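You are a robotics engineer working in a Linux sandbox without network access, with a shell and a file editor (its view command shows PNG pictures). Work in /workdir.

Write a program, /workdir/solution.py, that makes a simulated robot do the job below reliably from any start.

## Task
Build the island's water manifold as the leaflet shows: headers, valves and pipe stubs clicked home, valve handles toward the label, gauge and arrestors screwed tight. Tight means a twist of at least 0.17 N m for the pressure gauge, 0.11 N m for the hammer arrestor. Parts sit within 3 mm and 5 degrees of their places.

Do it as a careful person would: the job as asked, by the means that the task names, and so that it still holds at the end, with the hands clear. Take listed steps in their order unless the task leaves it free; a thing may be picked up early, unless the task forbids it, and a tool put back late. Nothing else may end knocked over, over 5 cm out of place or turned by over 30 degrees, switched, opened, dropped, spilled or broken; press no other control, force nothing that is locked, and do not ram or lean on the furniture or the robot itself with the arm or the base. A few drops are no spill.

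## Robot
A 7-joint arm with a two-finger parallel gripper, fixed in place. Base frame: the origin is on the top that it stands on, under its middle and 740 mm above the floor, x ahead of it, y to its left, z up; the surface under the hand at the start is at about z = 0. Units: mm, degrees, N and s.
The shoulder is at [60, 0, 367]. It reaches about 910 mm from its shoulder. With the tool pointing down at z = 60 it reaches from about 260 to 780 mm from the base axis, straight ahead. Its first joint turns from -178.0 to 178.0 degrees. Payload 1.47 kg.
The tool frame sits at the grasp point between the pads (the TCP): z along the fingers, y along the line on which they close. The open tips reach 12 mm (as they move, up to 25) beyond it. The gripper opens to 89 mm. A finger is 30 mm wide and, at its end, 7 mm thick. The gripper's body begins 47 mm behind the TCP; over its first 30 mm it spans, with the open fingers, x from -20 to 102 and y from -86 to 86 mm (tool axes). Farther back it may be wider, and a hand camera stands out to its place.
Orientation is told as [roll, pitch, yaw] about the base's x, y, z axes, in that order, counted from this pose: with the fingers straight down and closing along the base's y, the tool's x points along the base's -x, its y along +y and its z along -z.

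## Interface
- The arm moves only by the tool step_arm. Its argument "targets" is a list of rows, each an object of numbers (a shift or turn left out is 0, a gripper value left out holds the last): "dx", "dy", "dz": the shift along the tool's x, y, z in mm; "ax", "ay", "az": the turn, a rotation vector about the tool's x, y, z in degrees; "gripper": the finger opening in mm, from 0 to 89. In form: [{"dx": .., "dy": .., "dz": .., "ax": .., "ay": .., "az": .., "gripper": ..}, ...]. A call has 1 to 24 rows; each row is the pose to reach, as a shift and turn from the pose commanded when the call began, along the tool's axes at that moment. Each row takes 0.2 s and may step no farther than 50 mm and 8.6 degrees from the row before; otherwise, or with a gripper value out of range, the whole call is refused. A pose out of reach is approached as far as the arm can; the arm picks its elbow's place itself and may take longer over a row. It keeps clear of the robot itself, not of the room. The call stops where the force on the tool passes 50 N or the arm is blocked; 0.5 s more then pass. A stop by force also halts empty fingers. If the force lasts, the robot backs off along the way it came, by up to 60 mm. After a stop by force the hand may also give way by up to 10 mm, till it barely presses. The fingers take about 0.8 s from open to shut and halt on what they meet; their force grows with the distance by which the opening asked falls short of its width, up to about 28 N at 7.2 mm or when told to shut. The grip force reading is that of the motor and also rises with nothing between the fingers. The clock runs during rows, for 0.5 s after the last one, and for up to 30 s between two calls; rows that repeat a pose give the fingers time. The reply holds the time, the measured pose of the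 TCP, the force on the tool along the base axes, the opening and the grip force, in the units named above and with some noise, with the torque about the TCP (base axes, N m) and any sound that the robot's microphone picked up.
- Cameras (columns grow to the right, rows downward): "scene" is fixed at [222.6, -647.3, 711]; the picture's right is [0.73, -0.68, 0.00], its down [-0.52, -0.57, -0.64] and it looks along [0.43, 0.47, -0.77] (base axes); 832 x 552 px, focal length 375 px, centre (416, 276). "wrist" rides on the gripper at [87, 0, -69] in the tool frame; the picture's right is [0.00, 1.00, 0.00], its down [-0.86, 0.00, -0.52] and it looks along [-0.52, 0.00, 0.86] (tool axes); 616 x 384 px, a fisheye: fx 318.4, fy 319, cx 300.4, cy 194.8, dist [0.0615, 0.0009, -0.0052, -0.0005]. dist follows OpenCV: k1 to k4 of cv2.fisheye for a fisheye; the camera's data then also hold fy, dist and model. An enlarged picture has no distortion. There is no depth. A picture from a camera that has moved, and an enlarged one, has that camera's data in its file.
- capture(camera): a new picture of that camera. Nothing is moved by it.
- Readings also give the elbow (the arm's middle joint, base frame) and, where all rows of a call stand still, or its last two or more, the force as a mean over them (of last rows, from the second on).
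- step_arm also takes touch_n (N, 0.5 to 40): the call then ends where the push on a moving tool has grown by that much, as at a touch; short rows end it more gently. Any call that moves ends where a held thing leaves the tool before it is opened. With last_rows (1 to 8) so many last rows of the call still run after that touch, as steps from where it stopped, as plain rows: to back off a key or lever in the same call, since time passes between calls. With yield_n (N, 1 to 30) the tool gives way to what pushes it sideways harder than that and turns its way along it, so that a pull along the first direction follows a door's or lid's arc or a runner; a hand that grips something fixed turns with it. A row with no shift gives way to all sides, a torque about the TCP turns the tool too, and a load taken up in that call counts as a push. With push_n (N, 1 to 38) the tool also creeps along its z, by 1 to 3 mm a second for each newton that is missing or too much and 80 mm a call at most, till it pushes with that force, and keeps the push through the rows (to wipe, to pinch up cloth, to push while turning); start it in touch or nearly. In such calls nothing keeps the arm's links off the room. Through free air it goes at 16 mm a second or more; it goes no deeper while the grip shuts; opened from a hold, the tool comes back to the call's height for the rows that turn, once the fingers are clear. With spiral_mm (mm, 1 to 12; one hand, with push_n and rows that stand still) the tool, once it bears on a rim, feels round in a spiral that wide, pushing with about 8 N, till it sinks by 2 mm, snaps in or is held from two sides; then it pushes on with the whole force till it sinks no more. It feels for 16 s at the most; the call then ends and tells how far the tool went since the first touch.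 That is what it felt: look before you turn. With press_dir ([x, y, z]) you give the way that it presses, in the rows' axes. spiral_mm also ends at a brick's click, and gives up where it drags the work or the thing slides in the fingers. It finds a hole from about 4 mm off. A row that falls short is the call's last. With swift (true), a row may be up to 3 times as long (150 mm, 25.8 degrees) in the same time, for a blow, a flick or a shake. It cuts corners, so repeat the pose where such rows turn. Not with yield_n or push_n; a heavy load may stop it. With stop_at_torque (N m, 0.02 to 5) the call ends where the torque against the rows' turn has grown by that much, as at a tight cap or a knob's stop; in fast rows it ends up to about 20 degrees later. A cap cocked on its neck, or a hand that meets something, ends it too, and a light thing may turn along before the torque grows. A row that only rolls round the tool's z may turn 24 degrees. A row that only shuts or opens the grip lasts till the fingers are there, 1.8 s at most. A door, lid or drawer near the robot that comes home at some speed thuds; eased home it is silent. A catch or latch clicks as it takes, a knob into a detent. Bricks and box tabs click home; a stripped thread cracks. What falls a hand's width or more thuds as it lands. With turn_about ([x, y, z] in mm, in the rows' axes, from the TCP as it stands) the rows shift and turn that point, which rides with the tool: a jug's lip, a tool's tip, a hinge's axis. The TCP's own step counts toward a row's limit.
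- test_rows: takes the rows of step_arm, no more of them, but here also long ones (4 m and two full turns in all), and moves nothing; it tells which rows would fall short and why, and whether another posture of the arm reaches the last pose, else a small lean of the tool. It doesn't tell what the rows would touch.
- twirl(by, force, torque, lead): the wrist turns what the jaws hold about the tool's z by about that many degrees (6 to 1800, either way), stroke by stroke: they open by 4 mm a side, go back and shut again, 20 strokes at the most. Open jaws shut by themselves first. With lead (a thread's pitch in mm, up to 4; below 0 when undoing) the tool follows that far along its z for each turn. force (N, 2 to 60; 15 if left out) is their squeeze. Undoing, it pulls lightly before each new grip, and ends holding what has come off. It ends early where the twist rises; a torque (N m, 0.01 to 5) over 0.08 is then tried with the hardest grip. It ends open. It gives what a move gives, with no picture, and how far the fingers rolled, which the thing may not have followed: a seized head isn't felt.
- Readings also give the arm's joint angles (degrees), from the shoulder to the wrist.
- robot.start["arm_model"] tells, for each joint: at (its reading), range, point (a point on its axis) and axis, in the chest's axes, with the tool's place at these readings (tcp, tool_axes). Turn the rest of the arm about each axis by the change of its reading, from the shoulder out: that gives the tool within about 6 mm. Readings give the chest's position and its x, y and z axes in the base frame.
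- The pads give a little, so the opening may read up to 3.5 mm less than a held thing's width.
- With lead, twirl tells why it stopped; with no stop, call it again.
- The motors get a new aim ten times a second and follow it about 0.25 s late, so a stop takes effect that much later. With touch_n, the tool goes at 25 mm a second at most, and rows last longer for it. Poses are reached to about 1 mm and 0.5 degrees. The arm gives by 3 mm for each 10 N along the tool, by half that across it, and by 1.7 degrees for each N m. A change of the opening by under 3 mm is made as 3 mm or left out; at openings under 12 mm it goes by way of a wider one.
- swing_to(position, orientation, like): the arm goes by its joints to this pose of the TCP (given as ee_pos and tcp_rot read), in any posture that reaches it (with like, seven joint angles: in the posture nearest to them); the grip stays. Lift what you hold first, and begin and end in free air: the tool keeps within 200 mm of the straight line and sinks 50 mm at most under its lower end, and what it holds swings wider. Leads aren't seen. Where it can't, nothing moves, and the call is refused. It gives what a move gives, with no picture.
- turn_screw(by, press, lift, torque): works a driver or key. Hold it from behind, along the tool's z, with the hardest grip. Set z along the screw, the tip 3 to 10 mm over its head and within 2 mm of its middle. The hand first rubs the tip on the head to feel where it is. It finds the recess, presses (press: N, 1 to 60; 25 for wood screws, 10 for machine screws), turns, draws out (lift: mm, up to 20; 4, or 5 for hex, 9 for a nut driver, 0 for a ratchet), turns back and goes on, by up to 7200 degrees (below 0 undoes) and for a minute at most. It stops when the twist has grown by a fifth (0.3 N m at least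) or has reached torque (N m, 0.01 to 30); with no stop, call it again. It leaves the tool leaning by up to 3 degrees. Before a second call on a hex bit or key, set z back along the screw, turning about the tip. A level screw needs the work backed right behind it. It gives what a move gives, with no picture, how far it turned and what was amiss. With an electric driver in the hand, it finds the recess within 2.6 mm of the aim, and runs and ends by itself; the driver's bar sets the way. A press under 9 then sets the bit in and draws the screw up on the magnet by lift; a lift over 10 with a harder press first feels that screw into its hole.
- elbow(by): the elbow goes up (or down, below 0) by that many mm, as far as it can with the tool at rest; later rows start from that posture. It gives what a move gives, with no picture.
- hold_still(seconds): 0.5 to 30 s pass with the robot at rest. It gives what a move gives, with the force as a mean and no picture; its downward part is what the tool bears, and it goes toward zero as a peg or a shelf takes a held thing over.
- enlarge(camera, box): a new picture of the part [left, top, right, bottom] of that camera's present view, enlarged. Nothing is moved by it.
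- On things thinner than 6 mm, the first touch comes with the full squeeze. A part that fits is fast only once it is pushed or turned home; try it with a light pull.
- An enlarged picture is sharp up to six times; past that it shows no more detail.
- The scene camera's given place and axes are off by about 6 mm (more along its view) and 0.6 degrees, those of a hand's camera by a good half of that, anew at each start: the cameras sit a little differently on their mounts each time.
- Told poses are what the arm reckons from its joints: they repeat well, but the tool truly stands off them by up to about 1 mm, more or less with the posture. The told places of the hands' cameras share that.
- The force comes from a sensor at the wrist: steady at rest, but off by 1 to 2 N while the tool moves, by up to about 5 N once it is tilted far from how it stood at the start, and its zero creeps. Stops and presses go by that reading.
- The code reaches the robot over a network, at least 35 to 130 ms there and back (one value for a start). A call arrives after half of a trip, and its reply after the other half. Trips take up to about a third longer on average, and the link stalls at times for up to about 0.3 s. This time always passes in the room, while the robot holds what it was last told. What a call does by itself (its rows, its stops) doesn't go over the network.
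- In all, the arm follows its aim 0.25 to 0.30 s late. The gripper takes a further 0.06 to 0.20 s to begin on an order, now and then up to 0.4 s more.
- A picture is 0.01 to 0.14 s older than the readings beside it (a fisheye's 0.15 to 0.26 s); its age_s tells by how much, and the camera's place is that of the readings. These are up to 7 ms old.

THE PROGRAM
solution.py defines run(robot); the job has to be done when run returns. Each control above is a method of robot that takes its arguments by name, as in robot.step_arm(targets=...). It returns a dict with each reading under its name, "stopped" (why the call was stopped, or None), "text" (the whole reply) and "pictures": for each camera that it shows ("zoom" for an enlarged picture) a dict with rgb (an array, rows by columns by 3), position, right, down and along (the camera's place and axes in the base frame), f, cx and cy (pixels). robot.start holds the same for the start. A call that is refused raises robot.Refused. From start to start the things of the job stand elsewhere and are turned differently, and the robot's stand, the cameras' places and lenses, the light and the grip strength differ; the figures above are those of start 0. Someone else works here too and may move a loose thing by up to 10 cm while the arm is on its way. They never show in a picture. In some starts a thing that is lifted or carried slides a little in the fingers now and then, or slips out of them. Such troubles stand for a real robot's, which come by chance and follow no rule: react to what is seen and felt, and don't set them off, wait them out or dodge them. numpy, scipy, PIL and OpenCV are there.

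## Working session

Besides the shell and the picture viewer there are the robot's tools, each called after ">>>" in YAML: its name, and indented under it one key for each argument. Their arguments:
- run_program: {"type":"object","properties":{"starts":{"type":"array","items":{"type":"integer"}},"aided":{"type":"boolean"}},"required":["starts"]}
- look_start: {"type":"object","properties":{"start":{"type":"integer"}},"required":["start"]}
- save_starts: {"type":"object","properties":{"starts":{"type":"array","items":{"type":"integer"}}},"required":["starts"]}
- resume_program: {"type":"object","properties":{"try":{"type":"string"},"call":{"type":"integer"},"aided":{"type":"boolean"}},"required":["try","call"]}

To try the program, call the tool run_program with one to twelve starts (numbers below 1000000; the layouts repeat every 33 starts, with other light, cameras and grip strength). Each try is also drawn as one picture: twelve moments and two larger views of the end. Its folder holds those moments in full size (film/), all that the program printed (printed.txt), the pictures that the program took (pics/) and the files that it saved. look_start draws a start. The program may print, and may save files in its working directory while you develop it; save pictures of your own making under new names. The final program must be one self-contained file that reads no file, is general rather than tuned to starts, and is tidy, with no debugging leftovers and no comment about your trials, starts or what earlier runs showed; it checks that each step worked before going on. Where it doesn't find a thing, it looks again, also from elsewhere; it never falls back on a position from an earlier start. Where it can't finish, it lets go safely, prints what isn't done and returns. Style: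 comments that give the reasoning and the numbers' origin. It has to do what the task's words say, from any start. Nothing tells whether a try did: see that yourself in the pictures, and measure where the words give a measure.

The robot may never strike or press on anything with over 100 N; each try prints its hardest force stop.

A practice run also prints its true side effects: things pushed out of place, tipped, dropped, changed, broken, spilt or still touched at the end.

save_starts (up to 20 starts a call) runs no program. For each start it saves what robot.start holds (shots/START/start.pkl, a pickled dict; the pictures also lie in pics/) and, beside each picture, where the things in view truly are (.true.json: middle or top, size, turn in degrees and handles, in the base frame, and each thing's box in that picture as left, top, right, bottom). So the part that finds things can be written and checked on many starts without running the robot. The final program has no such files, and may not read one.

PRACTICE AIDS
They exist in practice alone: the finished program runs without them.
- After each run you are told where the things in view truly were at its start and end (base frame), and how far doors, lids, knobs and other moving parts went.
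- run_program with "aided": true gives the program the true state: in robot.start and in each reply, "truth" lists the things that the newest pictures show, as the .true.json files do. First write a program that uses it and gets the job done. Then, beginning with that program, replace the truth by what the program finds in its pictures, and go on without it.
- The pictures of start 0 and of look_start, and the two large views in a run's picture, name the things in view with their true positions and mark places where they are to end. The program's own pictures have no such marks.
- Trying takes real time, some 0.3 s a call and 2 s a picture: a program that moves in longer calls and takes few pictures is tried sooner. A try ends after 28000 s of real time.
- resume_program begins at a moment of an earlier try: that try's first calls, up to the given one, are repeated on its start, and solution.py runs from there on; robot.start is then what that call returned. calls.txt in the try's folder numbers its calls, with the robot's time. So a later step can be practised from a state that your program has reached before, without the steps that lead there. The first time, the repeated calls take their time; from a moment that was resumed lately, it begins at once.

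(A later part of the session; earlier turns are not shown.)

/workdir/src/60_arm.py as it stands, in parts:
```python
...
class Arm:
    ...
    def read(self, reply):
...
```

```bash
cd /workdir && cat src/35_search.py
```

```text
# ---------------------------------------------------------------------------------------------
# Finding things
# ---------------------------------------------------------------------------------------------

PAIRS = 64
BENCH = (680, 500)  # what lies farther than this from the board's middle is off the bench
# Support and likeness add up to 1.3 or more for a thing in plain view, and under 1 for look-alikes.
SURE, LIKELY = 1.25, 1.05


@functools.cache
def probes(kind, rest, lean):
    """Pairs of points, one on a material and one just off it, as a slanting look would see them.

    lean is the look's slope in quarters. Returns the materials' numbers and points in the kind's
    own frame: first all inner ones, then all outer ones.
    """
    look = inverse(kind.rests[rest]) @ frame((0, 0, 0), (lean[0] / 4, lean[1] / 4, -1), X)
    corners = carry(inverse(look), kind.corners)
    gap = max(3.5, kind.radius / 18)
    step = np.sqrt(np.ptp(corners[:, 0]) * np.ptp(corners[:, 1])) / 40
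    low, high = corners.min(0) - gap - 3 * step, corners.max(0) + gap + 3 * step
    grid = np.stack(np.meshgrid(np.arange(low[0], high[0], step), np.arange(low[1], high[1], step),
                                [low[2]], indexing="ij"), -1)[:, :, 0]
    depth, piece = first_hit([(kind.solids, inverse(look))], grid.reshape(-1, 3), Z[None])
    seen = np.array([solid.colour for solid in kind.solids] + [""])[piece].reshape(grid.shape[:2])
    groups = []
    for number, material in enumerate(MATERIALS):
        if (seen == material).sum() < 6:
            continue
        inset, nearest = distance_transform_edt(seen == material, return_indices=True)
        inner = np.argwhere((inset >= min(gap / 2 / step + 0.5, 0.7 * inset.max()))
                            & (inset <= 2 * gap / step))
        rim = nearest[:, inner[:, 0], inner[:, 1]].T
        outer = np.rint(rim + unit(rim - inner) * (gap / step - 0.5)).astype(int)
        keep = seen[tuple(outer.T)] != material
        level = depth.reshape(seen.shape)[tuple(inner.T)][:, None] * Z
        groups.append(np.column_stack([np.full(len(inner), number), grid[tuple(inner.T)] + level,
                                       grid[tuple(outer.T)] + level])[keep])
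    # Small patches tell much for their size, so each material counts by the root of its area.
    shares = np.concatenate([np.full(len(group), max(1, len(group)) ** -0.5) for group in groups])
    chosen = np.vstack(groups)[np.random.default_rng(0).choice(len(shares), PAIRS, p=shares / shares.sum())]
    return np.tile(chosen[:, 0].astype(int), 2), carry(look, np.vstack([chosen[:, 1:4], chosen[:, 4:]]))


def probe_pixels(view, kind, T):
    """The materials and pixels of the probes for a thing at this pose."""
    rest = int(np.argmax([R[2, :3] @ T[2, :3] for R in kind.rests]))
    ray = kind.rests[rest][:3, :3] @ T[:3, :3].T @ (T[:3, 3] - view.eye)
    lean = np.clip(np.rint(4 * ray[:2] / max(-ray[2], 1)), -6, 6)
    materials, points = probes(kind, rest, tuple(lean))
    return materials, view.pixels(carry(T, points))


def contrasts(maps, materials, pixels):
    """For each pair: how much more the inner pixel shows the material. NaN where one is hidden."""
    at = np.clip(np.rint(pixels).astype(int), 0, np.array(maps.shape[:0:-1]) - 1)
    values = maps[materials, at[..., 1], at[..., 0]]
    return np.clip(values[..., :PAIRS] - values[..., PAIRS:], 0, 1)


def likeness(views, kind, T):
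    """How well (0 to 1) the views show the thing there, and how much of it the best one takes in."""
    totals, weights, best = np.zeros(len(MATERIALS)), np.full(len(MATERIALS), 1e-9), 0.0
    for view in views:
        materials, pixels = probe_pixels(view, kind, T)
        values = contrasts(view.maps, materials, pixels)
        seen = np.isfinite(values)
        nearness = (400 / np.linalg.norm(T[:3, 3] - view.eye)) ** 4
        np.add.at(totals, materials[:PAIRS][seen], nearness * values[seen])
        np.add.at(weights, materials[:PAIRS][seen], nearness)
        best = max(best, seen.mean())
    # A look-alike mostly lacks one of the materials, so the weakest of the main ones counts extra.
    weakest = (totals / weights)[weights > 0.12 * weights.sum()].min()
    return 0.7 * totals.sum() / weights.sum() + 0.3 * weakest, best


def sweep(view, kind, rest, level, free):
    """Tries a resting thing at all free pixels and turns. Returns the best (score, pose) pairs."""
    R = kind.rests[rest]
    above = carry(R, kind.solids[0].middle) + 400 * Z
    key = kind.solids[first_hit([(kind.solids, R)], above, -Z[None])[1][0]]
    key = kind.solids[0] if key.colour == "plain" else key
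    anchor = carry(R, key.middle)
    size = kind.radius * view.focal[0] / view.eye[2]  # in pixels
    stride = max(2, int(size / 28))
    shown = view.maps[MATERIALS.index(key.colour)]
    shown = np.nan_to_num(shown, nan=np.nanmedian(shown))
    if key.colour in ("white", "black"):
        shown = shown - cv2.blur(shown, (int(4 * size),) * 2)
    free = free & (cv2.dilate(shown, np.ones((5, 5))) > 0.4)  # spread over glare and print
    seeds = np.argwhere(free[::stride, ::stride])[:, ::-1] * stride
    step = np.clip(500 / kind.radius, 4, 12)
    yaws = [0] if kind.round and abs(R[2, 2]) > 0.99 else np.arange(0, 360, step)
    turned = [turn(Z, yaw) @ shifted(R, -anchor) for yaw in yaws]
    tiles = seeds // (20 * min(stride, 3)) @ [1, 1000]
    found = []
    for tile in np.unique(tiles):
        own = seeds[tiles == tile]
        place = view.on_level(own.mean(0), level + anchor[2])
        materials, pixels = zip(*[probe_pixels(view, kind, shifted(T, place)) for T in turned])
        values = contrasts(view.maps, np.array(materials), pixels + (own - own.mean(0))[:, None, None])
        scores = np.nan_to_num(values, nan=0.2).mean(-1)
        places = view.on_level(own, level + anchor[2])
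        for _ in range(2):
            seed, yaw = np.unravel_index(scores.argmax(), scores.shape)
            found.append((scores[seed, yaw], shifted(turned[yaw], places[seed])))
            scores[np.linalg.norm(places - places[seed], axis=1) < 20] = 0
    return [entry for entry in found if entry[0] > 0.27]


def sweep_leaflet(views, board):
    """The best (score, pose) pairs for the leaflet, which faces the work from behind the board.

    It is too large for one view and too printed for the probes, but its sheet has a pale margin.
    """
    sheet = LEAFLET.solids[0].corners[[0, 4, 6, 2]]
    sides = np.roll(sheet, -1, 0) - sheet
    rim = (sheet + np.linspace(0.04, 0.96, PAIRS // 4)[:, None, None] * sides).reshape(-1, 3)
    inward = np.tile(7 * unit(np.roll(sides, -1, 0)), (PAIRS // 4, 1))
    places = carry(board, list(itertools.product(range(-240, 241, 10), range(120, 341, 10), [-BOARD_TOP])))
    found = []
    for yaw in azimuth(board[:3, 0]) + np.arange(-30, 31, 2):
        points = places[:, None] + carry(turn(Z, yaw), np.vstack([rim + inward, rim - inward]))
        scores = np.nansum([contrasts(view.maps, MATERIALS.index("white"), view.pixels(points)) for view in views], (0, 2))
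        found += [(scores[k] / PAIRS, pose(places[k]) @ turn(Z, yaw)) for k in scores.argsort()[-5:]]
    return found


def resting_freedoms(kind, T, slack=1.0):
    """A thing slides and turns on its surface; slack lets it go farther, lean or lie higher."""
    middle = T[:3, 3]
    lean = slack * 60 / kind.radius
    freedoms = [(X, None, 5 * slack), (Y, None, 5 * slack), (Z, None, slack * 40 / kind.radius),
                (Z, middle, 10), (X, middle, lean), (Y, middle, lean)]
    return freedoms + ([(T[:3, 2], middle, 8 * slack)] if kind.name == "valve" else [])


class Thing:
    """A thing that has been seen. Once built in, it is no longer free to be anywhere else."""

    def __init__(self, kind, T, built=False):
        self.kind, self.pose, self.built = kind, T, built
        self.clicked, self.presses, self.mishaps = False, 0, 0

    @property
    def body(self):
        return self.kind.solids, self.pose

    @property
    def place(self):
        return self.pose[:3, 3]

    @property
    def points(self):
        return carry(self.pose, self.kind.points)

    def gap(self, points):
        """How far each point lies outside the thing."""
        own = carry(inverse(self.pose), points)
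        return np.min([solid.outside(own) for solid in self.kind.solids], axis=0)


def neighbours(things, kind, T):
    """The bodies that are near enough to hide a part of a thing at this pose."""
    return [thing.body for thing in things
            if np.linalg.norm(thing.place - T[:3, 3]) < thing.kind.radius + kind.radius + 60
            or thing.kind is LEAFLET]


def overlap(one, other):
    """Whether a piece of one lies in the other. Stubs do stand in their holder."""
    cores = carry(one.pose, [solid.middle for solid in one.kind.solids])
    return other.gap(cores).min() < 1 and (one.kind.name, other.kind) != ("stub", PIPE_HOLDER)


def alike(kind, A, B):
    """Whether two poses show the same thing lying the same way."""
    here, there = (carry(T, [solid.middle for solid in kind.solids]) for T in (A, B))
    apart = np.linalg.norm(here[:, None] - there, axis=2).min(1).max()
    return apart < max(10, kind.radius / 8) and abs(abs(A[2, 2]) - abs(B[2, 2])) < 0.3


def best_views(views, kind, T, count):
    def worth(view):
        return likeness([view], kind, T)[1] ** 2 * view.focal[0] / np.linalg.norm(T[:3, 3] - view.eye)
    return sorted(views, key=worth, reverse=True)[:count]


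def possible(kind, T, known):
    """Whether a thing can lie there: on the bench; a stub at its holder's height just where that stands."""
    def within(other_kind, half_sizes):
        return [(np.abs(carry(inverse(thing.pose), T[:3, 3])[:2]) < half_sizes).all()
                for thing in known if thing.kind is other_kind]

    raised = abs(T[2, 3] - kind.rests[0][2, 3]) < 4
    fits_holder = kind.name != "stub" or all(inside == raised for inside in within(PIPE_HOLDER, (125, 25)))
    return fits_holder and all(within(BOARD, BENCH))


def locate(views, kind, known, wanted, least=LIKELY, phantoms=()):
    """Finds up to so many more things of this kind. The views have the known ones struck out.

    Phantoms are things that a close look has not borne out; a find like them counts for less.
    """
    boards = [thing for thing in known if thing.kind is BOARD]
    checked = []

    def swept(rests):
        if kind is LEAFLET:
            yield from sweep_leaflet(views, boards[0].pose)
            return
        for view in views:
            on_board = view.covered([board.body for board in boards])
            for rest in rests:
                yield from sweep(view, kind, rest, 0, view.unexplained & ~on_board)
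                yield from sweep(view, kind, rest, BOARD_TOP, view.unexplained & on_board)

    def check(rests):
        candidates = [entry for entry in swept(rests) if possible(kind, entry[1], known)]
        candidates.sort(key=lambda entry: -entry[0] - likeness(views, kind, entry[1])[0])
        tried = []
        for _, T in candidates:
            if any(overlap(Thing(kind, T), thing) for thing in known) or any(alike(kind, T, old) for old in tried):
                continue
            fitted, met = fit(best_views(views, kind, T, 3), kind.solids, T, resting_freedoms(kind, T),
                              max(6, kind.radius / 12), neighbours(known, kind, T))
            tried.append(T)
            doubt = 0.12 * sum(phantom.kind is kind and alike(kind, fitted, phantom.pose) for phantom in phantoms)
            doubt -= 0.2 * (kind is LEAFLET)  # its print takes this much from its likeness
            checked.append((met + likeness(views, kind, fitted)[0] - doubt, Thing(kind, fitted)))
            note(kind, "candidate", fitted[:3, 3], fitted[:3, 2], round(met, 2), round(checked[-1][0] - met, 2))  #DBG
            if len(tried) >= (wanted + 2 if len(best(SURE)) == wanted else 3 * wanted + 6):
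                break

    def best(least):
        chosen = []
        for merit, thing in sorted(checked, key=lambda entry: -entry[0]):
            if merit > least and not any(overlap(thing, other) for other in chosen):
                chosen.append(thing)
        return chosen[:wanted]

    check(range(kind.usual))
    if len(best(LIKELY)) < wanted and len(kind.rests) > kind.usual:
        check(range(kind.usual, len(kind.rests)))
    found = best(least)
    for view in views:
        view.strike_out(found)
    return found


def in_view(view, thing, others):
    """The share of a thing that a view takes in, with nothing else in front of it."""
    points = thing.points[::len(thing.kind.points) // 80]
    depths = np.linalg.norm(points - view.eye, axis=1)
    nearer = first_hit(others + view.hiders, view.eye, unit(points - view.eye))[0] < depths - 2
    return (view.shows(view.pixels(points)) & ~nearer).mean()


def at_rest(kind, T, level):
    """The pose nearest to T in which the thing rests on a surface at this height."""
    def unlike(rest):
        tipped = abs(rest[2, 2] - T[2, 2]) if kind.round else angle_between(rest[2, :3], T[2, :3]) / 57
        return tipped + abs(level + rest[2, 3] - T[2, 3]) / 100

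    rest = min(kind.rests + [rest @ END_OVER_END for rest in kind.rests if kind.two_ended], key=unlike)
    lengthwise = 2 if abs(rest[2, 2]) < 0.9 else 0
    yaw = azimuth(T[:3, lengthwise]) - azimuth(rest[:3, lengthwise])
    return pose((*T[:2, 3], level)) @ turn(Z, yaw) @ rest


def rim_length(views, solids, T, others, lenient=False):
    """How much of the outline the views show. Unlike the share, it doesn't favour a pose that hides much."""
    return sum(Outline(view, solids, T, others, lenient).search(1.5).matched(T) for view in views)


def seek_handle(views, kind, T, freedoms, others):
    """A valve's pose, with the handle sought by itself: it is small beside the body, and may point anywhere."""
    body, handle = kind.solids[:3], kind.solids[3:]
    T = fit(views, body, T, freedoms, 6, others + [(handle, T)])[0]
    spins = range(0, 360, 5 if abs(T[2, 2]) > 0.9 else 180)
    poses = [T @ turn(Z, spin) if abs(T[2, 2]) > 0.9 else turn(Z, spin, T[:3, 3]) @ T for spin in spins]
    lengths = [rim_length(views, handle, turned, others + [(body, T)], True) for turned in poses]
    # Where the handle is hidden, chance decides; so it takes a clear gain to overrule what was thought.
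    return poses[np.argmax(lengths) if max(lengths) > 1.1 * lengths[0] + 8 else 0]


def refit(views, thing, others, level):
    """A loose thing's pose and support: resting on this level, unless it clearly leans on something."""
    kind, start = thing.kind, thing.pose
    if kind.name == "valve":
        start = seek_handle(views, kind, start, resting_freedoms(kind, start, 0.5), others)
    T = at_rest(kind, start, level)
    flat, flat_met = fit(views, kind.solids, T, resting_freedoms(kind, T, 0.5), 7, others)
    if flat_met > 0.62 and abs(T[2, 3] - thing.place[2]) < 3:
        return flat, flat_met
    tipped, met = fit(views, kind.solids, start, resting_freedoms(kind, start, 4), 7, others)
    above_bench = carry(tipped, kind.corners)[:, 2].min() > level - 2
    return (tipped, met) if above_bench and met > flat_met + 0.15 else (flat, flat_met)


def refit_built(views, kind, T, others):
    """The pose and support of a part that should be at T, in its seat."""
    middle = T[:3, 3]
    freedoms = [(X, None, 2), (Y, None, 2), (Z, None, 2), (X, middle, 1), (Y, middle, 1), (Z, middle, 0.3)]
    if kind.name == "header":
        # One that has missed its clips lies on their lips, somewhat along them.
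        starts = [T @ pose(shift) for shift in ((0, 0, 0), (-7, 0, 6), (7, 0, 6))]
        return max((fit(views, kind.solids, start, freedoms, 6, others) for start in starts), key=lambda entry: entry[1])
    if kind.name == "stub":
        # It has some 3 degrees of play about its foot.
        freedoms = [(axis, None, 1) for axis in (X, Y, Z)] + [(axis, middle - Z * 40, 3) for axis in (X, Y)]
    if kind.name != "valve":
        return fit(views, kind.solids, T, freedoms, 6, others)
    T = seek_handle(views, kind, T, freedoms, others)
    others = others + [(kind.solids[:3], T)]
    freedoms = [(T[:3, 2], T[:3, 3], 5), (X, None, 1), (Y, None, 1), (Z, None, 1)]
    T = fit(views, kind.solids[3:], T, freedoms, 2.5, others, True)[0]
    # The handle's bar is the proof, as a stub may hide the body. In full view it has some 40 points.
    return T, support([Outline(view, kind.solids[4:], T, others).search(1.5) for view in views], T, 35)


def refit_held(views, kind, T, width, others):
    """The pose of a part in the fingers that should be at T, or None if it can't be made out.

    Between the pads it can slide, tip about the closing line, and roll about its own axis. The
    first view is the wrist's, which looks along the plane of these moves and hardly sees depth.
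    """
    across, closing, along = views[0].carrier[:3, :3].T
    pads = carry(views[0].carrier, Z * (fingertip(width) - 8))
    lengthwise = 0 if kind.name == "header" else 2

    def attempt(start, slack):
        freedoms = [(across, None, slack), (along, None, slack), (closing, None, 0.5),
                    (closing, pads, 1.5 * slack), (across, pads, 0.3), (along, pads, 0.3)]
        rolling = [] if kind.round else [(start[:3, lengthwise], start[:3, 3], slack)]
        fitted, share = fit(views, kind.solids, start, freedoms + rolling, 2.5 * slack, others, True)
        return rim_length(views, kind.solids, fitted, others, True), share, fitted

    (length, share, fitted), least = attempt(T, 1), 0.33
    note("  hold", kind, "still", length, share, off(T, fitted))  #DBG
    if share < 0.72:
        ahead, aside = T[:3, lengthwise], np.cross(closing, T[:3, lengthwise])
        starts = [turn(closing, tip, pads) @ shifted(T, ahead * slide)
                  for tip, slide in itertools.product((0, -12, 12, -26, 26), (0, -8, 8))]
        starts += [shifted(T, np.array([ahead, aside]).T @ heading(bearing)[:2] * slide)
                   for slide, step in ((7, 60), (14, 45)) for bearing in range(90, 450, step)]
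        slid = max((attempt(start, 3) for start in starts), key=lambda entry: entry[0])
        note("  hold", kind, "slid", *slid[:2], off(T, slid[2]))  #DBG
        # The freer fit always gains a little by chance; a true slide gains half as much again.
        if slid[0] > 1.2 * length + 15:
            length, share, fitted = attempt(slid[2], 2)
            least = 0.6  # among so many tries, a wrong one may reach a half
    if share < least:
        return None
    # The pictures and the plan of the grasp are each good to about 0.7 mm.
    moved = np.linalg.norm(carry(fitted, kind.corners) - carry(T, kind.corners), axis=1).mean()
    return blend(T, fitted, 0.5 + 0.5 * ramp(moved, 1.5, 3.5))


def bench_grey(pictures):
    """The camera's colour cast, from the grey bench that fills most of the pictures' middles."""
    rgb = np.vstack([cv2.blur(np.float32(rgb), (5, 5))[60:-60:4, 120:-120:4].reshape(-1, 3)
                     for rgb in pictures])
    rgb = rgb[(rgb.min(1) > 35) & (rgb.max(1) < 235)]
    tints = rgb / rgb.mean(1, keepdims=True)
    grey = np.ones(3)
    for spread in (0.4, 0.25, 0.15, 0.1):
        grey = np.median(tints[np.ptp(tints / grey, axis=1) < spread], axis=0)
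    return grey
```

```bash
cd /workdir && cat src/40_kinematics.py src/45_grasps.py
```

```text
# ---------------------------------------------------------------------------------------------
# The arm's kinematics (link vectors and ranges as robot.start["arm_model"] gives them)
# ---------------------------------------------------------------------------------------------

SHOULDER = np.array([60.0, 0, 367])
UPPER_ARM = np.array([52.5, 0, 293])
FOREARM = np.array([-77.5, 0, 342.5])
WRIST_TO_TOOL = np.array([-76, 0, 246.8])
RANGES = np.array([[-175, 175], [-116, 118], [-175, 175], [-3, 181], [-175, 175], [-95, 178],
                   [-175, 175]])
FINGERS_DOWN = pose(rotation=np.diag([-1.0, 1, -1]))  # where roll, pitch and yaw count from


def about(axis, radians):
    """Rotation matrices about the y (1) or z (2) axis, for an array of angles."""
    a, b = (axis + 1) % 3, (axis + 2) % 3
    R = np.zeros(np.shape(radians) + (3, 3))
    R[..., axis, axis] = 1
    R[..., a, a] = R[..., b, b] = np.cos(radians)
    R[..., b, a] = np.sin(radians)
    R[..., a, b] = -R[..., b, a]
    return R


def forward(joints):
    """For rows of joint angles: the tool's poses, and the frames of the forearm and the wrist."""
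    a = np.radians(np.atleast_2d(joints)).T
    upper = about(2, a[0]) @ about(1, a[1]) @ about(2, a[2])
    fore = upper @ about(1, a[3])
    wrist = fore @ about(2, a[4]) @ about(1, a[5])
    frames = np.tile(np.eye(4), (3, a.shape[1], 1, 1))
    frames[:, :, :3, :3] = wrist @ about(2, a[6] + np.pi), fore, wrist
    frames[1, :, :3, 3] = SHOULDER + upper @ UPPER_ARM
    frames[2, :, :3, 3] = frames[1, :, :3, 3] + fore @ FOREARM
    frames[0, :, :3, 3] = frames[2, :, :3, 3] + wrist @ WRIST_TO_TOOL
    return frames


def postures(T, rolls=np.arange(-168.0, 169, 2)):
    """Joint angles that give this tool pose: for each angle of the last joint, in closed form.

    The last joint fixes the wrist's centre, its distance from the shoulder fixes the elbow's
    angle, and the arm then swivels till the forearm stands square to the sixth joint's axis.
    """
    wrist = T[:3, :3] @ about(2, -np.radians(rolls) - np.pi)
    span = T[:3, 3] - wrist @ WRIST_TO_TOOL - SHOULDER
    upper, fore = np.linalg.norm(UPPER_ARM), np.linalg.norm(FOREARM)
    cosine = ((span ** 2).sum(1) - upper ** 2 - fore ** 2) / (2 * upper * fore)
    bend = (np.arccos(np.clip(cosine, -1, 1)) + np.arctan2(UPPER_ARM[0], UPPER_ARM[2])
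            - np.arctan2(FOREARM[0], FOREARM[2]))
    elbow = about(1, bend)
    own_span = unit(UPPER_ARM + elbow @ FOREARM)
    own_side = np.cross(Y, own_span)
    own = np.stack([own_span, own_side, np.cross(own_span, own_side)], 1)
    span, hinge = unit(span), wrist[:, :, 1]
    lean = (hinge * span).sum(1)
    across = unit(hinge - lean[:, None] * span)
    swivel = -(elbow[:, :, 2] * own_span).sum(1) * lean / (
        (elbow[:, :, 2] * own_side).sum(1) * (hinge * across).sum(1) + 1e-9)
    real = (np.abs(cosine) < 1) & (np.abs(swivel) < 1)
    rest = np.sqrt(np.clip(1 - swivel ** 2, 0, 1))[:, None] * np.cross(span, across)
    found = []
    for side in (swivel[:, None] * across + rest, swivel[:, None] * across - rest):
        A = np.stack([span, side, np.cross(span, side)], 2) @ own
        B = (A @ elbow).transpose(0, 2, 1) @ wrist
        for s in (1, -1):
            found.append(np.column_stack([
                np.arctan2(s * A[:, 1, 2], s * A[:, 0, 2]), s * np.arccos(np.clip(A[:, 2, 2], -1, 1)),
                np.arctan2(s * A[:, 2, 1], -s * A[:, 2, 0]), bend, np.arctan2(-B[:, 0, 1], B[:, 1, 1]),
                np.arctan2(-B[:, 2, 0], B[:, 2, 2]), np.radians(rolls)])[real])
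    joints = np.degrees(np.vstack(found))
    return joints[allowed(joints)]


def nearest_posture(T, joints, tolerance=0.3):
    """The posture that the arm comes to when it moves from these joint angles to T, or None."""
    joints = np.array(joints, float)
    for _ in range(20):
        tools = forward(joints + np.vstack([np.zeros(7), 0.01 * np.eye(7)]))[0]
        turns = Rotation.from_matrix(T[:3, :3] @ tools[:, :3, :3].transpose(0, 2, 1)).as_rotvec()
        misses = np.hstack([T[:3, 3] - tools[:, :3, 3], 300 * turns])
        if np.linalg.norm(misses[0]) < tolerance:
            return joints if room(joints).min() > 2 else None
        free = ramp(room(joints), 3, 12)  # a joint near its end takes no part
        slopes = (misses[0] - misses[1:]) / 0.01 * free[:, None]
        step = free * (slopes @ np.linalg.solve(slopes.T @ slopes + 0.1 * tolerance * np.eye(6), misses[0]))
        joints += step / max(1, np.abs(step).max() / 4)
    return None


def allowed(joints):
    """Within range, with the elbow up and the hand not folded in against the forearm.

    swing_to refuses a posture in which the upper arm leans back by more than some 35 degrees.
    """
    return ((room(joints).min(1) > 2) & (joints[:, 1] > -33) & (joints[:, 1] < 85)
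            & (np.abs(joints[:, 2]) < 100) & (joints[:, 5] < 120))


def room(joints):
    """Degrees left to the nearer end of each joint's range."""
    return np.minimum(joints - RANGES[:, 0], RANGES[:, 1] - joints)


def strain(joints):
    """Low for an easy posture: elbow up, wrist not flipped, no joint near its end, not stretched."""
    return ((joints[:, 2] / 50) ** 2 + (joints[:, 4] / 110) ** 2 + ramp(joints[:, 3], 50, 25) * 4
            + (ramp(room(joints), 22, 0) ** 2).sum(1) * 3 + ramp(joints[:, 1], -25, -33))


# The forearm and the wrist in the frames of forward(), as they hide things from the fixed camera.
FOREARM_SHAPE = [lathe("plain", [(-65, 65), (65, 65)], axis=Y, sides=10),
                 lathe("plain", [(20, 55), (390, 58)], (-77, 0, 0), sides=10)]
WRIST_SHAPE = [lathe("plain", [(-50, 54), (90, 46)], (-76, 0, 0), sides=10)]

# ---------------------------------------------------------------------------------------------
# Grasps
# ---------------------------------------------------------------------------------------------

class Grasp:
    """The tool's pose in a thing's frame, the width that it closes on, and how poor a hold it is."""

    def __init__(self, T, width, cost):
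        self.pose, self.width, self.cost = T, width, cost


# Holds on round parts: the tool's slant from the part's axis, the height of the fingertips'
# middle on that axis, and a cost. A lying part has to be stood up, so its best holds slant by
# 50 to 60 degrees: the hand then clears both the bench and the header. On a valve the fingers
# stay on the cuff, over the handle.
HOLDS = {
    "valve": (26.3, [(0, 12, 0), (25, 15, 0.3), (40, 18, 0.8), (50, 19.5, 0.3), (60, 21, 0), (70, 22.5, 0.3),
                     (90, 23.5, 0.5)]),
    "stub": (16, [(0, 27, 0), (20, 25, 0.2), (35, 22, 0.4), (50, 18, 0.6), (60, 12, 0.8), (90, 0, 1)]),
    "arrestor": (25, [(0, 29, 0), (25, 26, 0.2), (40, 12, 0.5), (50, 5, 0), (50, 22, 0.4), (60, 8, 0.1),
                      (60, 24, 0.5), (60, -10, 0.5), (70, 10, 0.5), (90, 5, 0.5), (90, 28, 1), (90, -12, 1),
                      (115, 8, 1), (130, 8, 1), (180, -14, 1)]),
    "gauge": (50.8, [(0, 13, 0), (20, 11, 0.1), (35, 10, 0.2), (50, 10, 0.4), (65, 11, 0.7), (90, 12, 1),
                     (120, 12, 0.5), (130, 11, 0.5), (150, 10, 0.5), (180, 8, 0.5)]),
}


def slanted(slant, height, depth, width, flip):
    """A hold on a cylinder about z, from its +x side; the tips' middle is depth past the axis."""
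    tip = turn(Y, slant) @ frame((0, 0, 0), -Z, flip * X)
    return pose((-depth, 0, height)) @ tip @ pose(-Z * fingertip(width))


def round_grasps(kind, T):
    """Holds from all sides of a round part; of one that lies, only those from above."""
    width, holds = HOLDS[kind.name]
    ends = (UPRIGHT, END_OVER_END) if kind.two_ended else (UPRIGHT,)
    holds = list(itertools.product(ends, holds, (1, -1)))
    if abs(T[2, 2]) > 0.9:
        return [Grasp(end @ turn(Z, side) @ slanted(slant, height, 1.5 if slant % 180 else 0, width, flip), width, cost)
                for end, (slant, height, cost), flip in holds for side in range(0, 360 if slant % 180 else 180, 18)]
    found = []

    def add(end, side, hold, width, cost, spare):
        """Draws the hold back, by spare at most, till the fingers stay 2.2 mm over the bench."""
        turned = end @ turn(Z, azimuth((T @ end)[2, :3]) + side)
        tips = np.vstack([solid.corners for opening in (width, width + 8) for solid in finger_shapes(opening)])
        back = max(0, 2.2 - carry(T @ turned @ hold, tips)[:, 2].min()) / (T @ turned)[2, 0]
        if back < spare:
            found.append(Grasp(turned @ pose(X * back) @ hold, width, cost + 2 * ramp(back / spare, 0.5, 1)))

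    for (end, (slant, height, cost), flip), side in itertools.product(holds, (0, -10, 10, -20, 20, -30, 30)):
        # The lower corner of a tip, 15 mm from its middle, has to pass the axis by 2 mm.
        spare = 2 + 15 * abs(np.cos(np.radians(slant)))
        add(end, side, slanted(slant, height, 4, width, flip), width, cost + abs(side) / 30, spare)
    if kind.two_ended:
        # One that lies along a wall, or far out, can still be taken by its two ends.
        length = np.ptp(kind.corners[:, 2])
        for side, aside, flip in itertools.product(range(-48, 49, 8), (0, -7, 7, -12, 12), (1, -1)):
            hold = frame((fingertip(length) - 8, aside, 0), -X, flip * Y)
            add(UPRIGHT, side, hold, length, length / 60 + abs(aside) / 15 + abs(side) / 60, width / 2 + 1)
    return found


@functools.cache
def header_grasps(kind):
    """Holds on the tube. Its weight and its two clips both have their middle near x = 5."""
    found = []
    for x, roll, pitch, flip in itertools.product(
            (5, -6, -18, 18, 30, 41, 55, -35), (0, -20, 20, -38, 38, -52, 52, -62, 62, -75, 75, -90, 90),
            (0, -20, 20, -35, 35), (1, -1)):
        hold = turn(X, roll) @ turn(Y, -90) @ slanted(90 + pitch, -x, 6 if roll % 90 == 0 else 3, 28.4, flip)
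        # The camera can't make out what comes nearer than 45 mm.
        near = np.linalg.norm(kind.points - carry(hold, CAMERA[:3, 3]), axis=1).min()
        found.append(Grasp(hold, 28.4, abs(x - 5) / 30 + abs(pitch) / 40 + abs(roll) / 50 + ramp(near, 45, 25)))
    return found


def grasps(thing):
    """The grasps of a thing that come from above, the firmest first.

    After mishaps with the thing their order is stirred, so that a poor grasp is not tried for ever.
    """
    kind, T = thing.kind, thing.pose
    found, stir = [], np.random.default_rng(thing.mishaps)
    for grasp in header_grasps(kind) if kind.name == "header" else round_grasps(kind, T):
        tilt = angle_between((T @ grasp.pose)[:3, 2], -Z)
        if tilt < 62:
            cost = grasp.cost + ramp(tilt, 42, 62) + min(thing.mishaps, 2) * stir.random()
            found.append(Grasp(grasp.pose, grasp.width, cost))
    return sorted(found, key=lambda grasp: grasp.cost)
```

```bash
cd /workdir && cat src/50_planning.py
```

```text
# ---------------------------------------------------------------------------------------------
# Planning
# ---------------------------------------------------------------------------------------------

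LIFT = 70  # straight moves to and from a thing are this long
SIDE_LIMIT = 700  # the bench ends 600 mm each side of the board; a wall and a next bench follow
DEAD_END = 20  # a cost above that of any transfer that leads to the goal
STAND_POINTS = np.vstack([solid.surface(9) for solid in STAND])
# The arm as balls: (frame of forward(), centre, radius).
ARM_BALLS = [(1, (0, 0, 0), 72), (1, (-70, 0, 70), 60), (1, (-77, 0, 150), 55), (1, (-77, 0, 230), 55),
             (2, (0, 0, 0), 62), (2, (-76, 0, 0), 58), (2, (-76, 0, 45), 46)]
# The two ends of the shoulder's housing, and how near to them the robot lets the last five balls come.
HOUSING, HOUSING_ROOM = np.array([(0, 80, 0), (0, -65, 0)]), np.array([128, 128, 128, 82, 82])


@functools.cache
def hand_points(width, coarse=False):
    """Points on the fingers, and on the rest of the hand, in the tool frame."""
    shapes = finger_shapes(width)
    return (np.vstack([solid.surface(9 if coarse else 3) for solid in shapes[:4]]),
            np.vstack([solid.surface(18 if coarse else 9) for solid in shapes[4:] + HAND_BODY]))


@functools.cache
def own_tree(kind):
    return cKDTree(kind.points)


def leaves_room(thing, stance):
    """Whether the hand is clear of the thing's other parts, at this stance and on its way there."""
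    for out in (0, 10, 20, 30, 40):
        own = inverse(thing.pose) @ shifted(stance.tool, stance.way * out)
        for points, room in zip(hand_points(stance.opening), (1.5, 5)):
            if own_tree(thing.kind).query(carry(own, points), distance_upper_bound=room)[0].min() < room:
                return False
    return True


class Stance:
    """A pose of the tool at a thing, with the opening, the way out and the posture at its end."""

    def __init__(self, tool, opening, way, joints, cost):
        self.tool, self.opening, self.way, self.joints, self.cost = tool, opening, way, joints, cost

    @property
    def above(self):
        return shifted(self.tool, self.way * LIFT)


class Space:
    """What the robot has to keep clear of: the things, its own stand, the bench and the sides."""

    def __init__(self, things, floor=0):
        self.things, self.floor = things, floor
        self.board = next((thing.pose for thing in things if thing.kind is BOARD), None)
        self.tree = cKDTree(np.vstack([STAND_POINTS] + [thing.points for thing in things]))
        self.known = {}

    def gaps(self, points, limit):
        """Each point's distance from all but the bench, up to the limit."""
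        gaps = np.minimum(self.tree.query(points, distance_upper_bound=limit)[0], limit)
        if self.board is not None:
            gaps = np.minimum(gaps, SIDE_LIMIT - np.abs((points - self.board[:3, 3]) @ self.board[:3, 0]))
        return gaps

    def arm_gaps(self, joints, held):
        """For rows of joint angles: the arm's distance from all else, and from these points of the hand."""
        frames = forward(joints)
        centres = np.stack([frames[k, :, :3, :3] @ centre + frames[k, :, :3, 3] for k, centre, _ in ARM_BALLS], 1)
        radii = np.array([radius for _, _, radius in ARM_BALLS])
        gaps = (np.minimum(self.gaps(centres, 130), centres[..., 2] - self.floor) - radii).min(1)
        upper_arm = SHOULDER + np.linspace(0, 1, 5)[:, None] * (frames[1, :, None, :3, 3] - SHOULDER)
        links = np.concatenate([upper_arm, centres[:, 1:4]], 1) - frames[0, :, None, :3, 3]
        own = cKDTree(held).query(links @ frames[0, :, :3, :3])[0].min(1) - 58
        ends = SHOULDER + HOUSING @ about(2, -np.radians(np.atleast_2d(joints)[:, 0]))
        housing = np.linalg.norm(centres[:, None, 2:] - ends[:, :, None], axis=3) - HOUSING_ROOM
        return np.min([gaps, own, housing.min((1, 2))], axis=0)

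    def efforts(self, joints, width):
        """For rows of joint angles: the cost of their strain and of lack of room; inf if they won't do."""
        gaps = self.arm_gaps(joints, hand_points(width, True)[1]) if len(joints) else np.zeros(0)
        return np.where(allowed(joints) & (gaps > 5), strain(joints) + 2 * ramp(gaps, 30, 5) ** 2, np.inf)

    def way_in(self, options, efforts, above, width):
        """Of postures at a thing, the cheapest that follows on from one at the pose above. Its cost and that one."""
        higher = postures(above) if np.isfinite(efforts).any() else []
        if len(higher):
            apart = np.abs(higher[:, None] - options).max(2)
            costs = np.maximum(self.efforts(higher, width), efforts[apart.argmin(1)]) + apart.min(1) / 100
            costs[apart.min(1) > 45] = np.inf
            return costs.min(), higher[costs.argmin()]
        return np.inf, None

    def hand_cost(self, T, width, way):
        """0 where the hand has ample room all the way out from this pose, inf where it has none."""
        fingers, body = (carry(T, points) for points in hand_points(width))
        if fingers[:, 2].min() < 1.2 or body[:, 2].min() < 6:
            return np.inf
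        finger_gap, body_gap = 4.5, 16
        for out in (0, 12, 30, 50, LIFT):
            finger_gap = min(finger_gap, self.gaps(fingers + out * way, finger_gap).min())
            body_gap = min(body_gap, self.gaps(body + out * way, body_gap).min())
            if finger_gap < 1.5 or body_gap < 5:
                return np.inf
        return 2 * ramp(finger_gap, 4.5, 1.5) ** 2 + 2 * ramp(body_gap, 16, 5) ** 2

    def stance(self, T, width):
        """How the hand can close on, or let go of, something this wide at T; None if it can't."""
        key = (width, T.round(1).tobytes())
            self.known[key] = None
            way = unit(Z - T[:3, 1] * T[2, 1])  # as near to straight up as the fingers allow
            tight, wide = round(width + 6), min(round(width + 11), 89)
            # Wide fingers forgive more, but only the tight ones show that nothing else lies between.
            if self.hand_cost(T, tight, way) < np.inf:
                cost, opening = min((self.hand_cost(T, wide, way), wide), (self.hand_cost(T, tight, way), tight))
                options = postures(T)
                effort, joints = self.way_in(options, self.efforts(options, opening), shifted(T, way * LIFT), opening)
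                if effort < np.inf:
                    self.known[key] = Stance(T, opening, way, joints, cost + effort)

    def put(self, grasp, goals, joints=None):
        """The best (cost, goal, stance) for a thing in this grasp, of (cost, pose) goals; or None."""
        best = None
        for cost, goal in sorted(goals, key=lambda entry: entry[0]):
            if best and cost >= best[0] - 0.3:
                break
            T = goal @ grasp.pose
            stance = self.stance(T, grasp.width) if T[2, 2] < -0.25 else None
            if stance:
                # Turning the wrist over needs a high, wide swing, which is best done empty-handed.
                swing = 0 if joints is None else np.abs(stance.joints - joints)[2:6].max() / 120
                if not best or cost + stance.cost + swing < best[0]:
                    best = (cost + stance.cost + swing, goal, stance)
        return best

    def transfer(self, thing, goals, first=False):
        """The best (cost, grasp, stance, goal) that takes a thing to a goal in one go, or None."""
        best = None
        for grasp in grasps(thing):
            if best and (first or grasp.cost > best[0] - 0.5):
                break
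            if not any((goal @ grasp.pose)[2, 2] < -0.25 for _, goal in goals):
                continue
            pick = self.stance(thing.pose @ grasp.pose, grasp.width)
            if pick and (not best or grasp.cost + pick.cost < best[0] - 0.3) and leaves_room(thing, pick):
                put = self.put(grasp, goals, pick.joints)
                if put and (not best or grasp.cost + pick.cost + put[0] < best[0]):
                    best = (grasp.cost + pick.cost + put[0], grasp, pick, put[1])
        return best

    def pressing(self, point, opening, tilts, mishaps):
        """The stance for the fingertips on a point, at one of these (tilt, cost) pairs; or None."""
        best, stir = (np.inf, None), np.random.default_rng(mishaps)
        for tilt, cost in tilts:
            for side, roll in itertools.product(range(0, 360 if tilt else 1, 60), range(0, 360, 30)):
                tip = pose(point) @ turn(heading(side), tilt) @ frame((0, 0, 0), -Z, heading(roll))
                own = cost + min(mishaps, 2) * 2 * stir.random()
                stance = self.stance(tip @ pose(-Z * fingertip(opening)), opening - 6) if own < best[0] else None
                if stance and own + stance.cost < best[0]:
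                    best = (own + stance.cost, stance)
        return best[1]

    def rolling(self, thing):
        """For rolling a part away from a wall along which it lies: (stance, stroke, the part's shift) or None.

        The shut fingertips bear on it with their 30 mm wide ends, along which it rolls as far as
        along the bench. They lean, so that the edge that trails stays clear over the wall.
        """
        if not thing.kind.round or abs(thing.pose[2, 2]) > 0.2:
            return None
        across, radius = unit(np.cross(thing.pose[:3, 2], Z)), HOLDS[thing.kind.name][0] / 2
        free = [way for way in (across, -across) if all(self.gaps(thing.points + way * far, 2).min() == 2 for far in (9, 18))]
        best = (np.inf, None)
        for away, tilt, trailing, flip in itertools.product(free * (len(free) == 1), (6, 20), (25, 16, 10, 6), (1, -1)):
            lean = turn(np.cross(Z, away), tilt)[:3, :3]
            ahead, up, length = lean @ away, lean @ Z, min(trailing - 3, 20)
            T = frame(thing.place + up * (radius + fingertip(0)) + ahead * (15 - trailing), -up, flip * ahead)
            stances = [self.stance(shifted(T, (away + ahead) * rolled), -6) for rolled in (0, length)]
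            if all(stances):
                cost = max(stance.cost for stance in stances) + tilt / 20 - length / 4
                best = min(best, (cost, (stances[0], (away + ahead) * length, away * length)), key=lambda entry: entry[0])
        return best[1]

    def stroke(self, T, width):
        """For screwing in what the tool holds at T: (start pose, posture above it, angle) or None."""
        opening = round(width + 10)
        turned = {spin: T @ turn(Z, spin) for spin in range(0, 360, 15)}
        costs = {spin: self.hand_cost(turned[spin], opening, Z) for spin in turned}
        best = None
        for first, angle in itertools.product(turned, (150, 120, 90, 60, 30)):
            cost = max(costs[(first + spin) % 360] for spin in range(0, angle + 1, 15)) + (150 - angle) / 40
            if cost >= (best[0] if best else np.inf):
                continue
            options = postures(turned[first])
            efforts = np.max([self.efforts(options + np.eye(7)[6] * angle * share, opening)
                              for share in (0, 0.5, 1)], axis=0)
            effort, above = self.way_in(options, efforts, shifted(turned[first], Z * 45), opening)
            if cost + effort < (best[0] if best else np.inf):
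                best = (cost + effort, turned[first], above, angle)
        return best and best[1:]

    def swivel(self, thing, angle, closing=None):
        """For turning a built-in part about z, with the fingers closing along this line if any: the stance, or None."""
        best = (np.inf, None)
        for grasp in grasps(thing):
            if grasp.cost > best[0] - 0.5:
                break
            if closing is not None and abs((thing.pose @ grasp.pose)[:3, 1] @ closing) < 0.9:
                continue
            stances = []
            for spin in np.linspace(0, angle, int(abs(angle) / 8) + 2):
                stances.append(self.stance(turn(Z, spin, thing.place) @ thing.pose @ grasp.pose, grasp.width))
                if not stances[-1] or np.abs(stances[-1].joints - stances[0].joints).max() > 60 + abs(angle):
                    break
            else:
                cost = grasp.cost + max(stance.cost for stance in stances)
                if cost < best[0] and leaves_room(thing, stances[0]):
                    best = (cost, stances[0])
        return best[1]

    def free_spots(self, near):
        """The six best places on the bench to set something down: roomy, in easy reach, near."""
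        grid = np.stack(np.meshgrid(np.arange(-470, 471, 30), np.arange(-240, 301, 30), [0]), -1)
        spots = carry(self.board, grid.reshape(-1, 3)) * (1, 1, 0)
        room = cKDTree(self.tree.data[:, :2]).query(spots[:, :2])[0]
        reach = np.linalg.norm((spots - SHOULDER)[:, :2], axis=1)
        worth = (np.minimum(room, 160) - np.maximum(np.abs(reach - 440) - 100, 0)
                 - 0.05 * np.linalg.norm(spots - near, axis=1))
        chosen = []
        for _ in range(6):
            chosen.append(spots[worth.argmax()])
            worth[np.linalg.norm(spots - chosen[-1], axis=1) < 110] = -np.inf
        return chosen

    def perches(self, kind, spot):
        """The poses in which a thing has room to be set down at a spot."""
        poses = [pose(spot) @ turn(Z, yaw) @ rest for rest in kind.perches for yaw in range(0, 360, 30)]
        return [T for T in poses if self.gaps(carry(T, kind.points), 25).min() == 25]

    def layover(self, thing, goals):
        """The best transfer to a spot on the bench, from which the thing can go on to the goals.

        Returns it with the (cost, pose) pairs of that spot, or None. Where no spot leads on, the
        cost is over DEAD_END and the choice is left to chance: another one may lead on from there.
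        """
        kind, best, stir = thing.kind, None, np.random.default_rng(thing.mishaps)
        for spot in self.free_spots(thing.place):
            places = []
            for T in self.perches(kind, spot):
                onward = self.transfer(Thing(kind, T), goals, first=True) if goals else (0,)
                places.append((onward[0] if onward else DEAD_END + 5 * stir.random(), T))
                if onward and kind.name == "header" and T[2, 2] > 0.9:
                    # Let go short of upright, it drops onto its feet; it would stay leaning at 37 degrees.
                    places += [(onward[0] + abs(lean) / 20, pose(spot) @ kind.resting(pose(rotation=T[:3, :3]) @ turn(X, lean)))
                               for lean in (-22, -14, 14, 22)]
            plan = self.transfer(thing, places)
            if plan and (not best or plan[0] < best[0][0]):
                best = plan, places
            if best and best[0][0] < 7:
                break
        return best

    def way_out(self, thing, tool, width):
        """The shifts that bring a held thing out from under the plate, if it lies there."""
        points = thing.points

        def roofed(shift, heights):
            return any(PLATE.outside(points + shift + Z * height).min() < 3 for height in heights)

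        if not roofed(0, range(0, 105, 15)):
            return []
        hand = carry(tool, np.vstack(hand_points(round(width), True)))
        options = []
        for lift, length, bearing in itertools.product((26, 12, 2), (25, 50, 90, 140), range(0, 360, 30)):
            slide = Z * lift + heading(bearing) * length
            if roofed(0, [lift]) or roofed(slide - heading(bearing) * 8, range(0, 105, 15)):
                continue
            path = [slide - heading(bearing) * length * share for share in (0.7, 0.35, 0)]
            if min(self.gaps(hand + shift, 5).min() for shift in path) == 5 and len(postures(shifted(tool, slide))):
                brushed = sum((self.gaps(points + shift, 3) < 3).sum() for shift in path)
                options.append((length + 5 * brushed - lift, lift, tuple(slide)))
        return [Z * min(options)[1], np.array(min(options)[2])] if options else None

    def route(self, start, end, width, load):
        """Joint angles to pass through from start to end, with these points of a held thing."""
        held = np.vstack(hand_points(round(width), True) + (load,))

        def gaps(joints):
            tools = forward(joints)[0]
            points = held @ tools[:, :3, :3].transpose(0, 2, 1) + tools[:, None, :3, 3]
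            hand = np.minimum(self.gaps(points, 40), points[..., 2] - self.floor).min(1)
            return np.minimum(hand, self.arm_gaps(joints, held) + 15)

        @functools.cache
        def risk(a, b):
            steps = np.linspace(a, b, int(np.abs(np.subtract(a, b)).max() / 3) + 2)
            # A swing is fast and blind. It keeps 12 mm clear, and less only near an end that has less.
            from_ends = np.linalg.norm(forward(steps)[0, :, None, :3, 3] - forward([start, end])[0, :, :3, 3], axis=2)
            room, least = gaps(steps), np.minimum(12, (at_ends + 0.03 * from_ends).min(1))
            return 60 * (ramp(room, 40, 10) ** 2).sum() if (room > least).all() else np.inf

        def length(path):
            return np.abs(np.diff(path, axis=0)).max(1).sum() + 20 * len(path)

        def cost(path):
            return length(path) + sum(risk(tuple(a), tuple(b)) for a, b in itertools.pairwise(path))

        def ways_up(joints):
            """From a posture: as it is, or straight up; and from there with the elbow drawn high."""
            ways = [[joints]]
            for height in (70, 150, 240):
                above = nearest_posture(shifted(forward(joints)[0, 0], Z * height), ways[-1][-1], 20)
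                if above is not None:
                    above[1] = max(above[1], -32)
                    ways += [ways[-1] + [above]] if allowed(above[None])[0] else []
            for way, share in itertools.product(ways[::2], (0.4, 1)):
                high = way[-1].copy()
                high[[1, 3]] += share * ((np.clip(high[1], -30, -15), 105) - high[[1, 3]])
                high[5] -= (high - way[-1])[[1, 3]].sum() * np.cos(np.radians(high[4]))
                ways += [way + [high]] if allowed(high[None])[0] else []
            return ways

        def detour(trees):
            """Grows the clear ways from both ends by random hops, till two of them meet."""
            stir = np.random.default_rng(len(self.tree.data))
            for count in range(600):
                grown, other = trees[count % 2], trees[1 - count % 2]
                aim = stir.normal(start + stir.random() * (end - start), 30)
                way = min(grown, key=lambda way: np.linalg.norm(way[-1] - aim))
                tip = way[-1] + (aim - way[-1]) * min(1, stir.uniform(4, 30) / np.abs(aim - way[-1]).max())
                if allowed(tip[None])[0] and cost([way[-1], tip]) < np.inf:
                    grown.append(way + [tip])
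                    back = min(other, key=lambda way: np.linalg.norm(way[-1] - tip))
                    if cost([tip, back[-1]]) < np.inf:
                        return (grown[-1] + back[::-1])[::-1 if count % 2 else 1]
            return None

        at_ends = gaps(np.array([start, end])) - 3
        outs, backs, chosen = ways_up(start), ways_up(end), None
        for path in sorted((out + back[::-1] for out in outs for back in backs), key=length):
            best = cost(chosen) if chosen else np.inf
            if length(path) > best:
                break
            if cost(path) < best:
                chosen = path
        if not chosen: note("  detour", start, end, at_ends)  #DBG
        chosen = chosen or detour([[way for way in ways if len(way) == 1 or cost(way) < np.inf] for ways in (outs, backs)])
        return chosen and chosen[1:]

    def lookouts(self, point, distance, joints, bearing=None, roll=None):
        """Postures, the best first, from which the wrist camera sees the point: from above, or from this bearing."""
        hiders = [(STAND, np.eye(4))] + [thing.body for thing in self.things if thing.kind is LEAFLET]
        options = []
        for slant, side in [(0, 0)] + list(itertools.product((18, 35), range(0, 360, 45))):
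            back = Z * np.cos(np.radians(slant)) + heading(side) * np.sin(np.radians(slant))
            wanted = Z if bearing is None else unit(Z + 0.55 * heading(bearing))
            eye = point + back * distance
            if first_hit(hiders, eye, -back[None])[0][0] < distance - 20:
                continue
            for turned in range(0, 360, 45):
                T = frame(eye, -back, heading(turned)) @ inverse(CAMERA)
                found = postures(T, np.arange(-168.0, 169, 4))
                if len(found):
                    # A wrist that is turned over is slow to get out of, and no look is worth that.
                    costs = strain(found) + np.abs(found - joints).max(1) / 150 + 4 * ramp(found[:, 5], 0, -30)
                    twist = 0 if roll is None else angle_between(heading(turned), heading(roll)) / 30
                    options.append((costs.min() + angle_between(back, wanted) / 12 + twist, found[costs.argmin()]))
        hand = np.vstack([points for width in (20, 55, 89) for points in hand_points(width, True)])  # it opens there
        for _, option in sorted(options, key=lambda entry: entry[0]):
            points = carry(forward(option)[0, 0], hand)
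            if min(self.gaps(points, 30).min(), points[:, 2].min() - self.floor, self.arm_gaps(option, hand)[0] + 10) > 25:
                yield option
```

```bash
cd /workdir && cat > dev/slips.py <<'E'
import glob,re,numpy as np
n=0
for r in sorted(glob.glob('runs/0[34]*_start*')):
    try: L=open(r+'/log.txt').read().split('\n')
    except: continue
    if not any(l.startswith('board [') for l in L): continue
    n+=1
    b=[l for l in L if l.startswith('board [')][0]
    B=np.array(re.findall(r'-?\d+\.?\d*',b)[:4],float)
    c,s=np.cos(np.radians(B[3])),np.sin(np.radians(B[3]))
    loc=lambda p:(np.array([[c,s],[-s,c]])@(p[:2]-B[:2])).round()
    vec=lambda l:np.array(re.findall(r'-?\d+\.?\d*',l[l.index('['):l.index(']')]),float)
    for i,l in enumerate(L):
        if l.startswith('SETBACK') and 'slipped' in l:
            pk=[m for m in L[:i] if m.startswith('  pick')][-1]
            lost=[m for m in L[i:i+6] if m.startswith('lost')]
            kind=l[8:l.index(' the part')]
            fnd=[m for m in L[i:] if m.startswith('found '+kind) and '[' in m]
            print(r[5:],kind,'pick',loc(vec(pk)),'lost',lost and (loc(vec(lost[0])),vec(lost[0])[2]),'found',fnd and loc(vec(fnd[0])))
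print(n)
E
python3 dev/slips.py | sed 's/array//g; s/np.float64//g'
```

```text
033_start1 arrestor pick [-155.  140.] lost (([-152.,  152.]), (80.3)) found [-168.  142.]
033_start12 red stub pick [420.  51.] lost (([268.,  83.]), (163.1)) found [259.  68.]
034_start1 blue valve pick [345.  91.] lost (([345.,  90.]), (83.7)) found [318.  58.]
034_start4 red header pick [-326.  -33.] lost (([-300.,   11.]), (37.0)) found [-295.   11.]
036_start15 red valve pick [ 370. -150.] lost (([ 370., -150.]), (82.3)) found [ 412. -157.]
036_start16 arrestor pick [-323.  225.] lost (([-323.,  225.]), (41.7)) found [-315.  206.]
036_start16 blue valve pick [542.  50.] lost (([542.,  51.]), (30.8)) found [549.  42.]
037_start46 blue valve pick [281.  11.] lost (([220., -37.]), (200.8)) found [256.  77.]
037_start46 red valve pick [341. 275.] lost (([431., 103.]), (147.1)) found [503.  57.]
037_start53 red header pick [-330.  211.] lost (([-331.,  210.]), (53.6)) found [-326.  207.]
037_start53 red valve pick [288. 221.] lost (([ 349., -109.]), (99.7)) found [ 303. -105.]
037_start53 blue stub pick [402. 253.] lost (([279., 157.]), (222.9)) found [641. 281.]
039_start56 red valve pick [313. 209.] lost (([313., 209.]), (42.3)) found [309. 205.]
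039_start56 red stub pick [402.  47.] lost (([287.,  54.]), (159.9)) found [267.  11.]
042_start69 red valve pick [325. 246.] lost (([325., 246.]), (43.5)) found [336. 262.]
042_start70 red header pick [-325.  -32.] lost (([-128.,  154.]), (174.9)) found [-107.  168.]
042_start70 gauge pick [-488.   75.] lost (([-345.,  112.]), (117.3)) found [-212.   11.]
042_start70 blue valve pick [353. 137.] lost (([309.,  55.]), (107.7)) found [247.  75.]
49
```

```bash
cd /workdir && cat runs/0{37,39,40,42}_*/log.txt | grep -o "'heard': '[^']*'" | sed 's/[0-9.]\+//g' | sort | uniq -c | sort -rn | head; cat runs/0{37,39,40,42}_*/log.txt | grep -o "'stopped': '[^']*'" | sed 's/[0-9.]\+//g' | cut -c1-100| sort | uniq -c | sort -rn | head -12; for k in gauge arrestor; do echo -n "$k: "; cat runs/0{39,40,42}_*/log.txt | grep -B1 "^DONE $k" | grep stroke | awk '{printf "%s@%s ", $3,$2}'; echo; done
```

```text
    284 'heard': 'snap'
      6 'heard': 'thud'
      1 'heard': 'thud, thud'
      1 'heard': 'pop'
    353 'stopped': 'stopped in row : the force on the tool changed by as much as was asked; the commanded po
     68 'stopped': 'stopped in row : the torque grew by the amount asked; the commanded pose is now the meas
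      8 'stopped': 'the held thing left the tool; the commanded pose is now the measured one'
      8 'stopped': 'stopped in row : the force on the tool passed its limit at  N (the readings are from af'
      5 'stopped': 'stopped in row : the held thing left the tool; the commanded pose is now the measured on
gauge: 0.30@1070 0.31@1073 0.30@1080 0.29@1090 0.29@1073 0.29@1072 0.30@1087 0.30@1087 0.31@1090 0.30@1089 0.29@1088 0.30@1088 0.29@1088 0.32@1093 0.29@1090 0.29@1088 0.30@1090 0.29@1088 
arrestor: 0.20@1070 0.20@1076 0.19@1075 0.20@1074 0.21@1082 0.19@1072 0.20@1072 0.19@1074 0.20@1069 0.20@1076 0.20@1070 0.53@1078 0.20@1084 0.20@1090 0.19@1087 0.20@1089 0.19@1083 0.19@1088 0.19@1086 0.19@1095 0.21@1083 0.20@1088 0.20@1089 0.19@1092 0.19@1075 0.19@1084 0.21@1093 0.19@1089 0.20@1109 0.20@1097 0.20@1088 0.21@1071 0.19@1101 0.20@1089 0.19@1091 0.20@1090 
```

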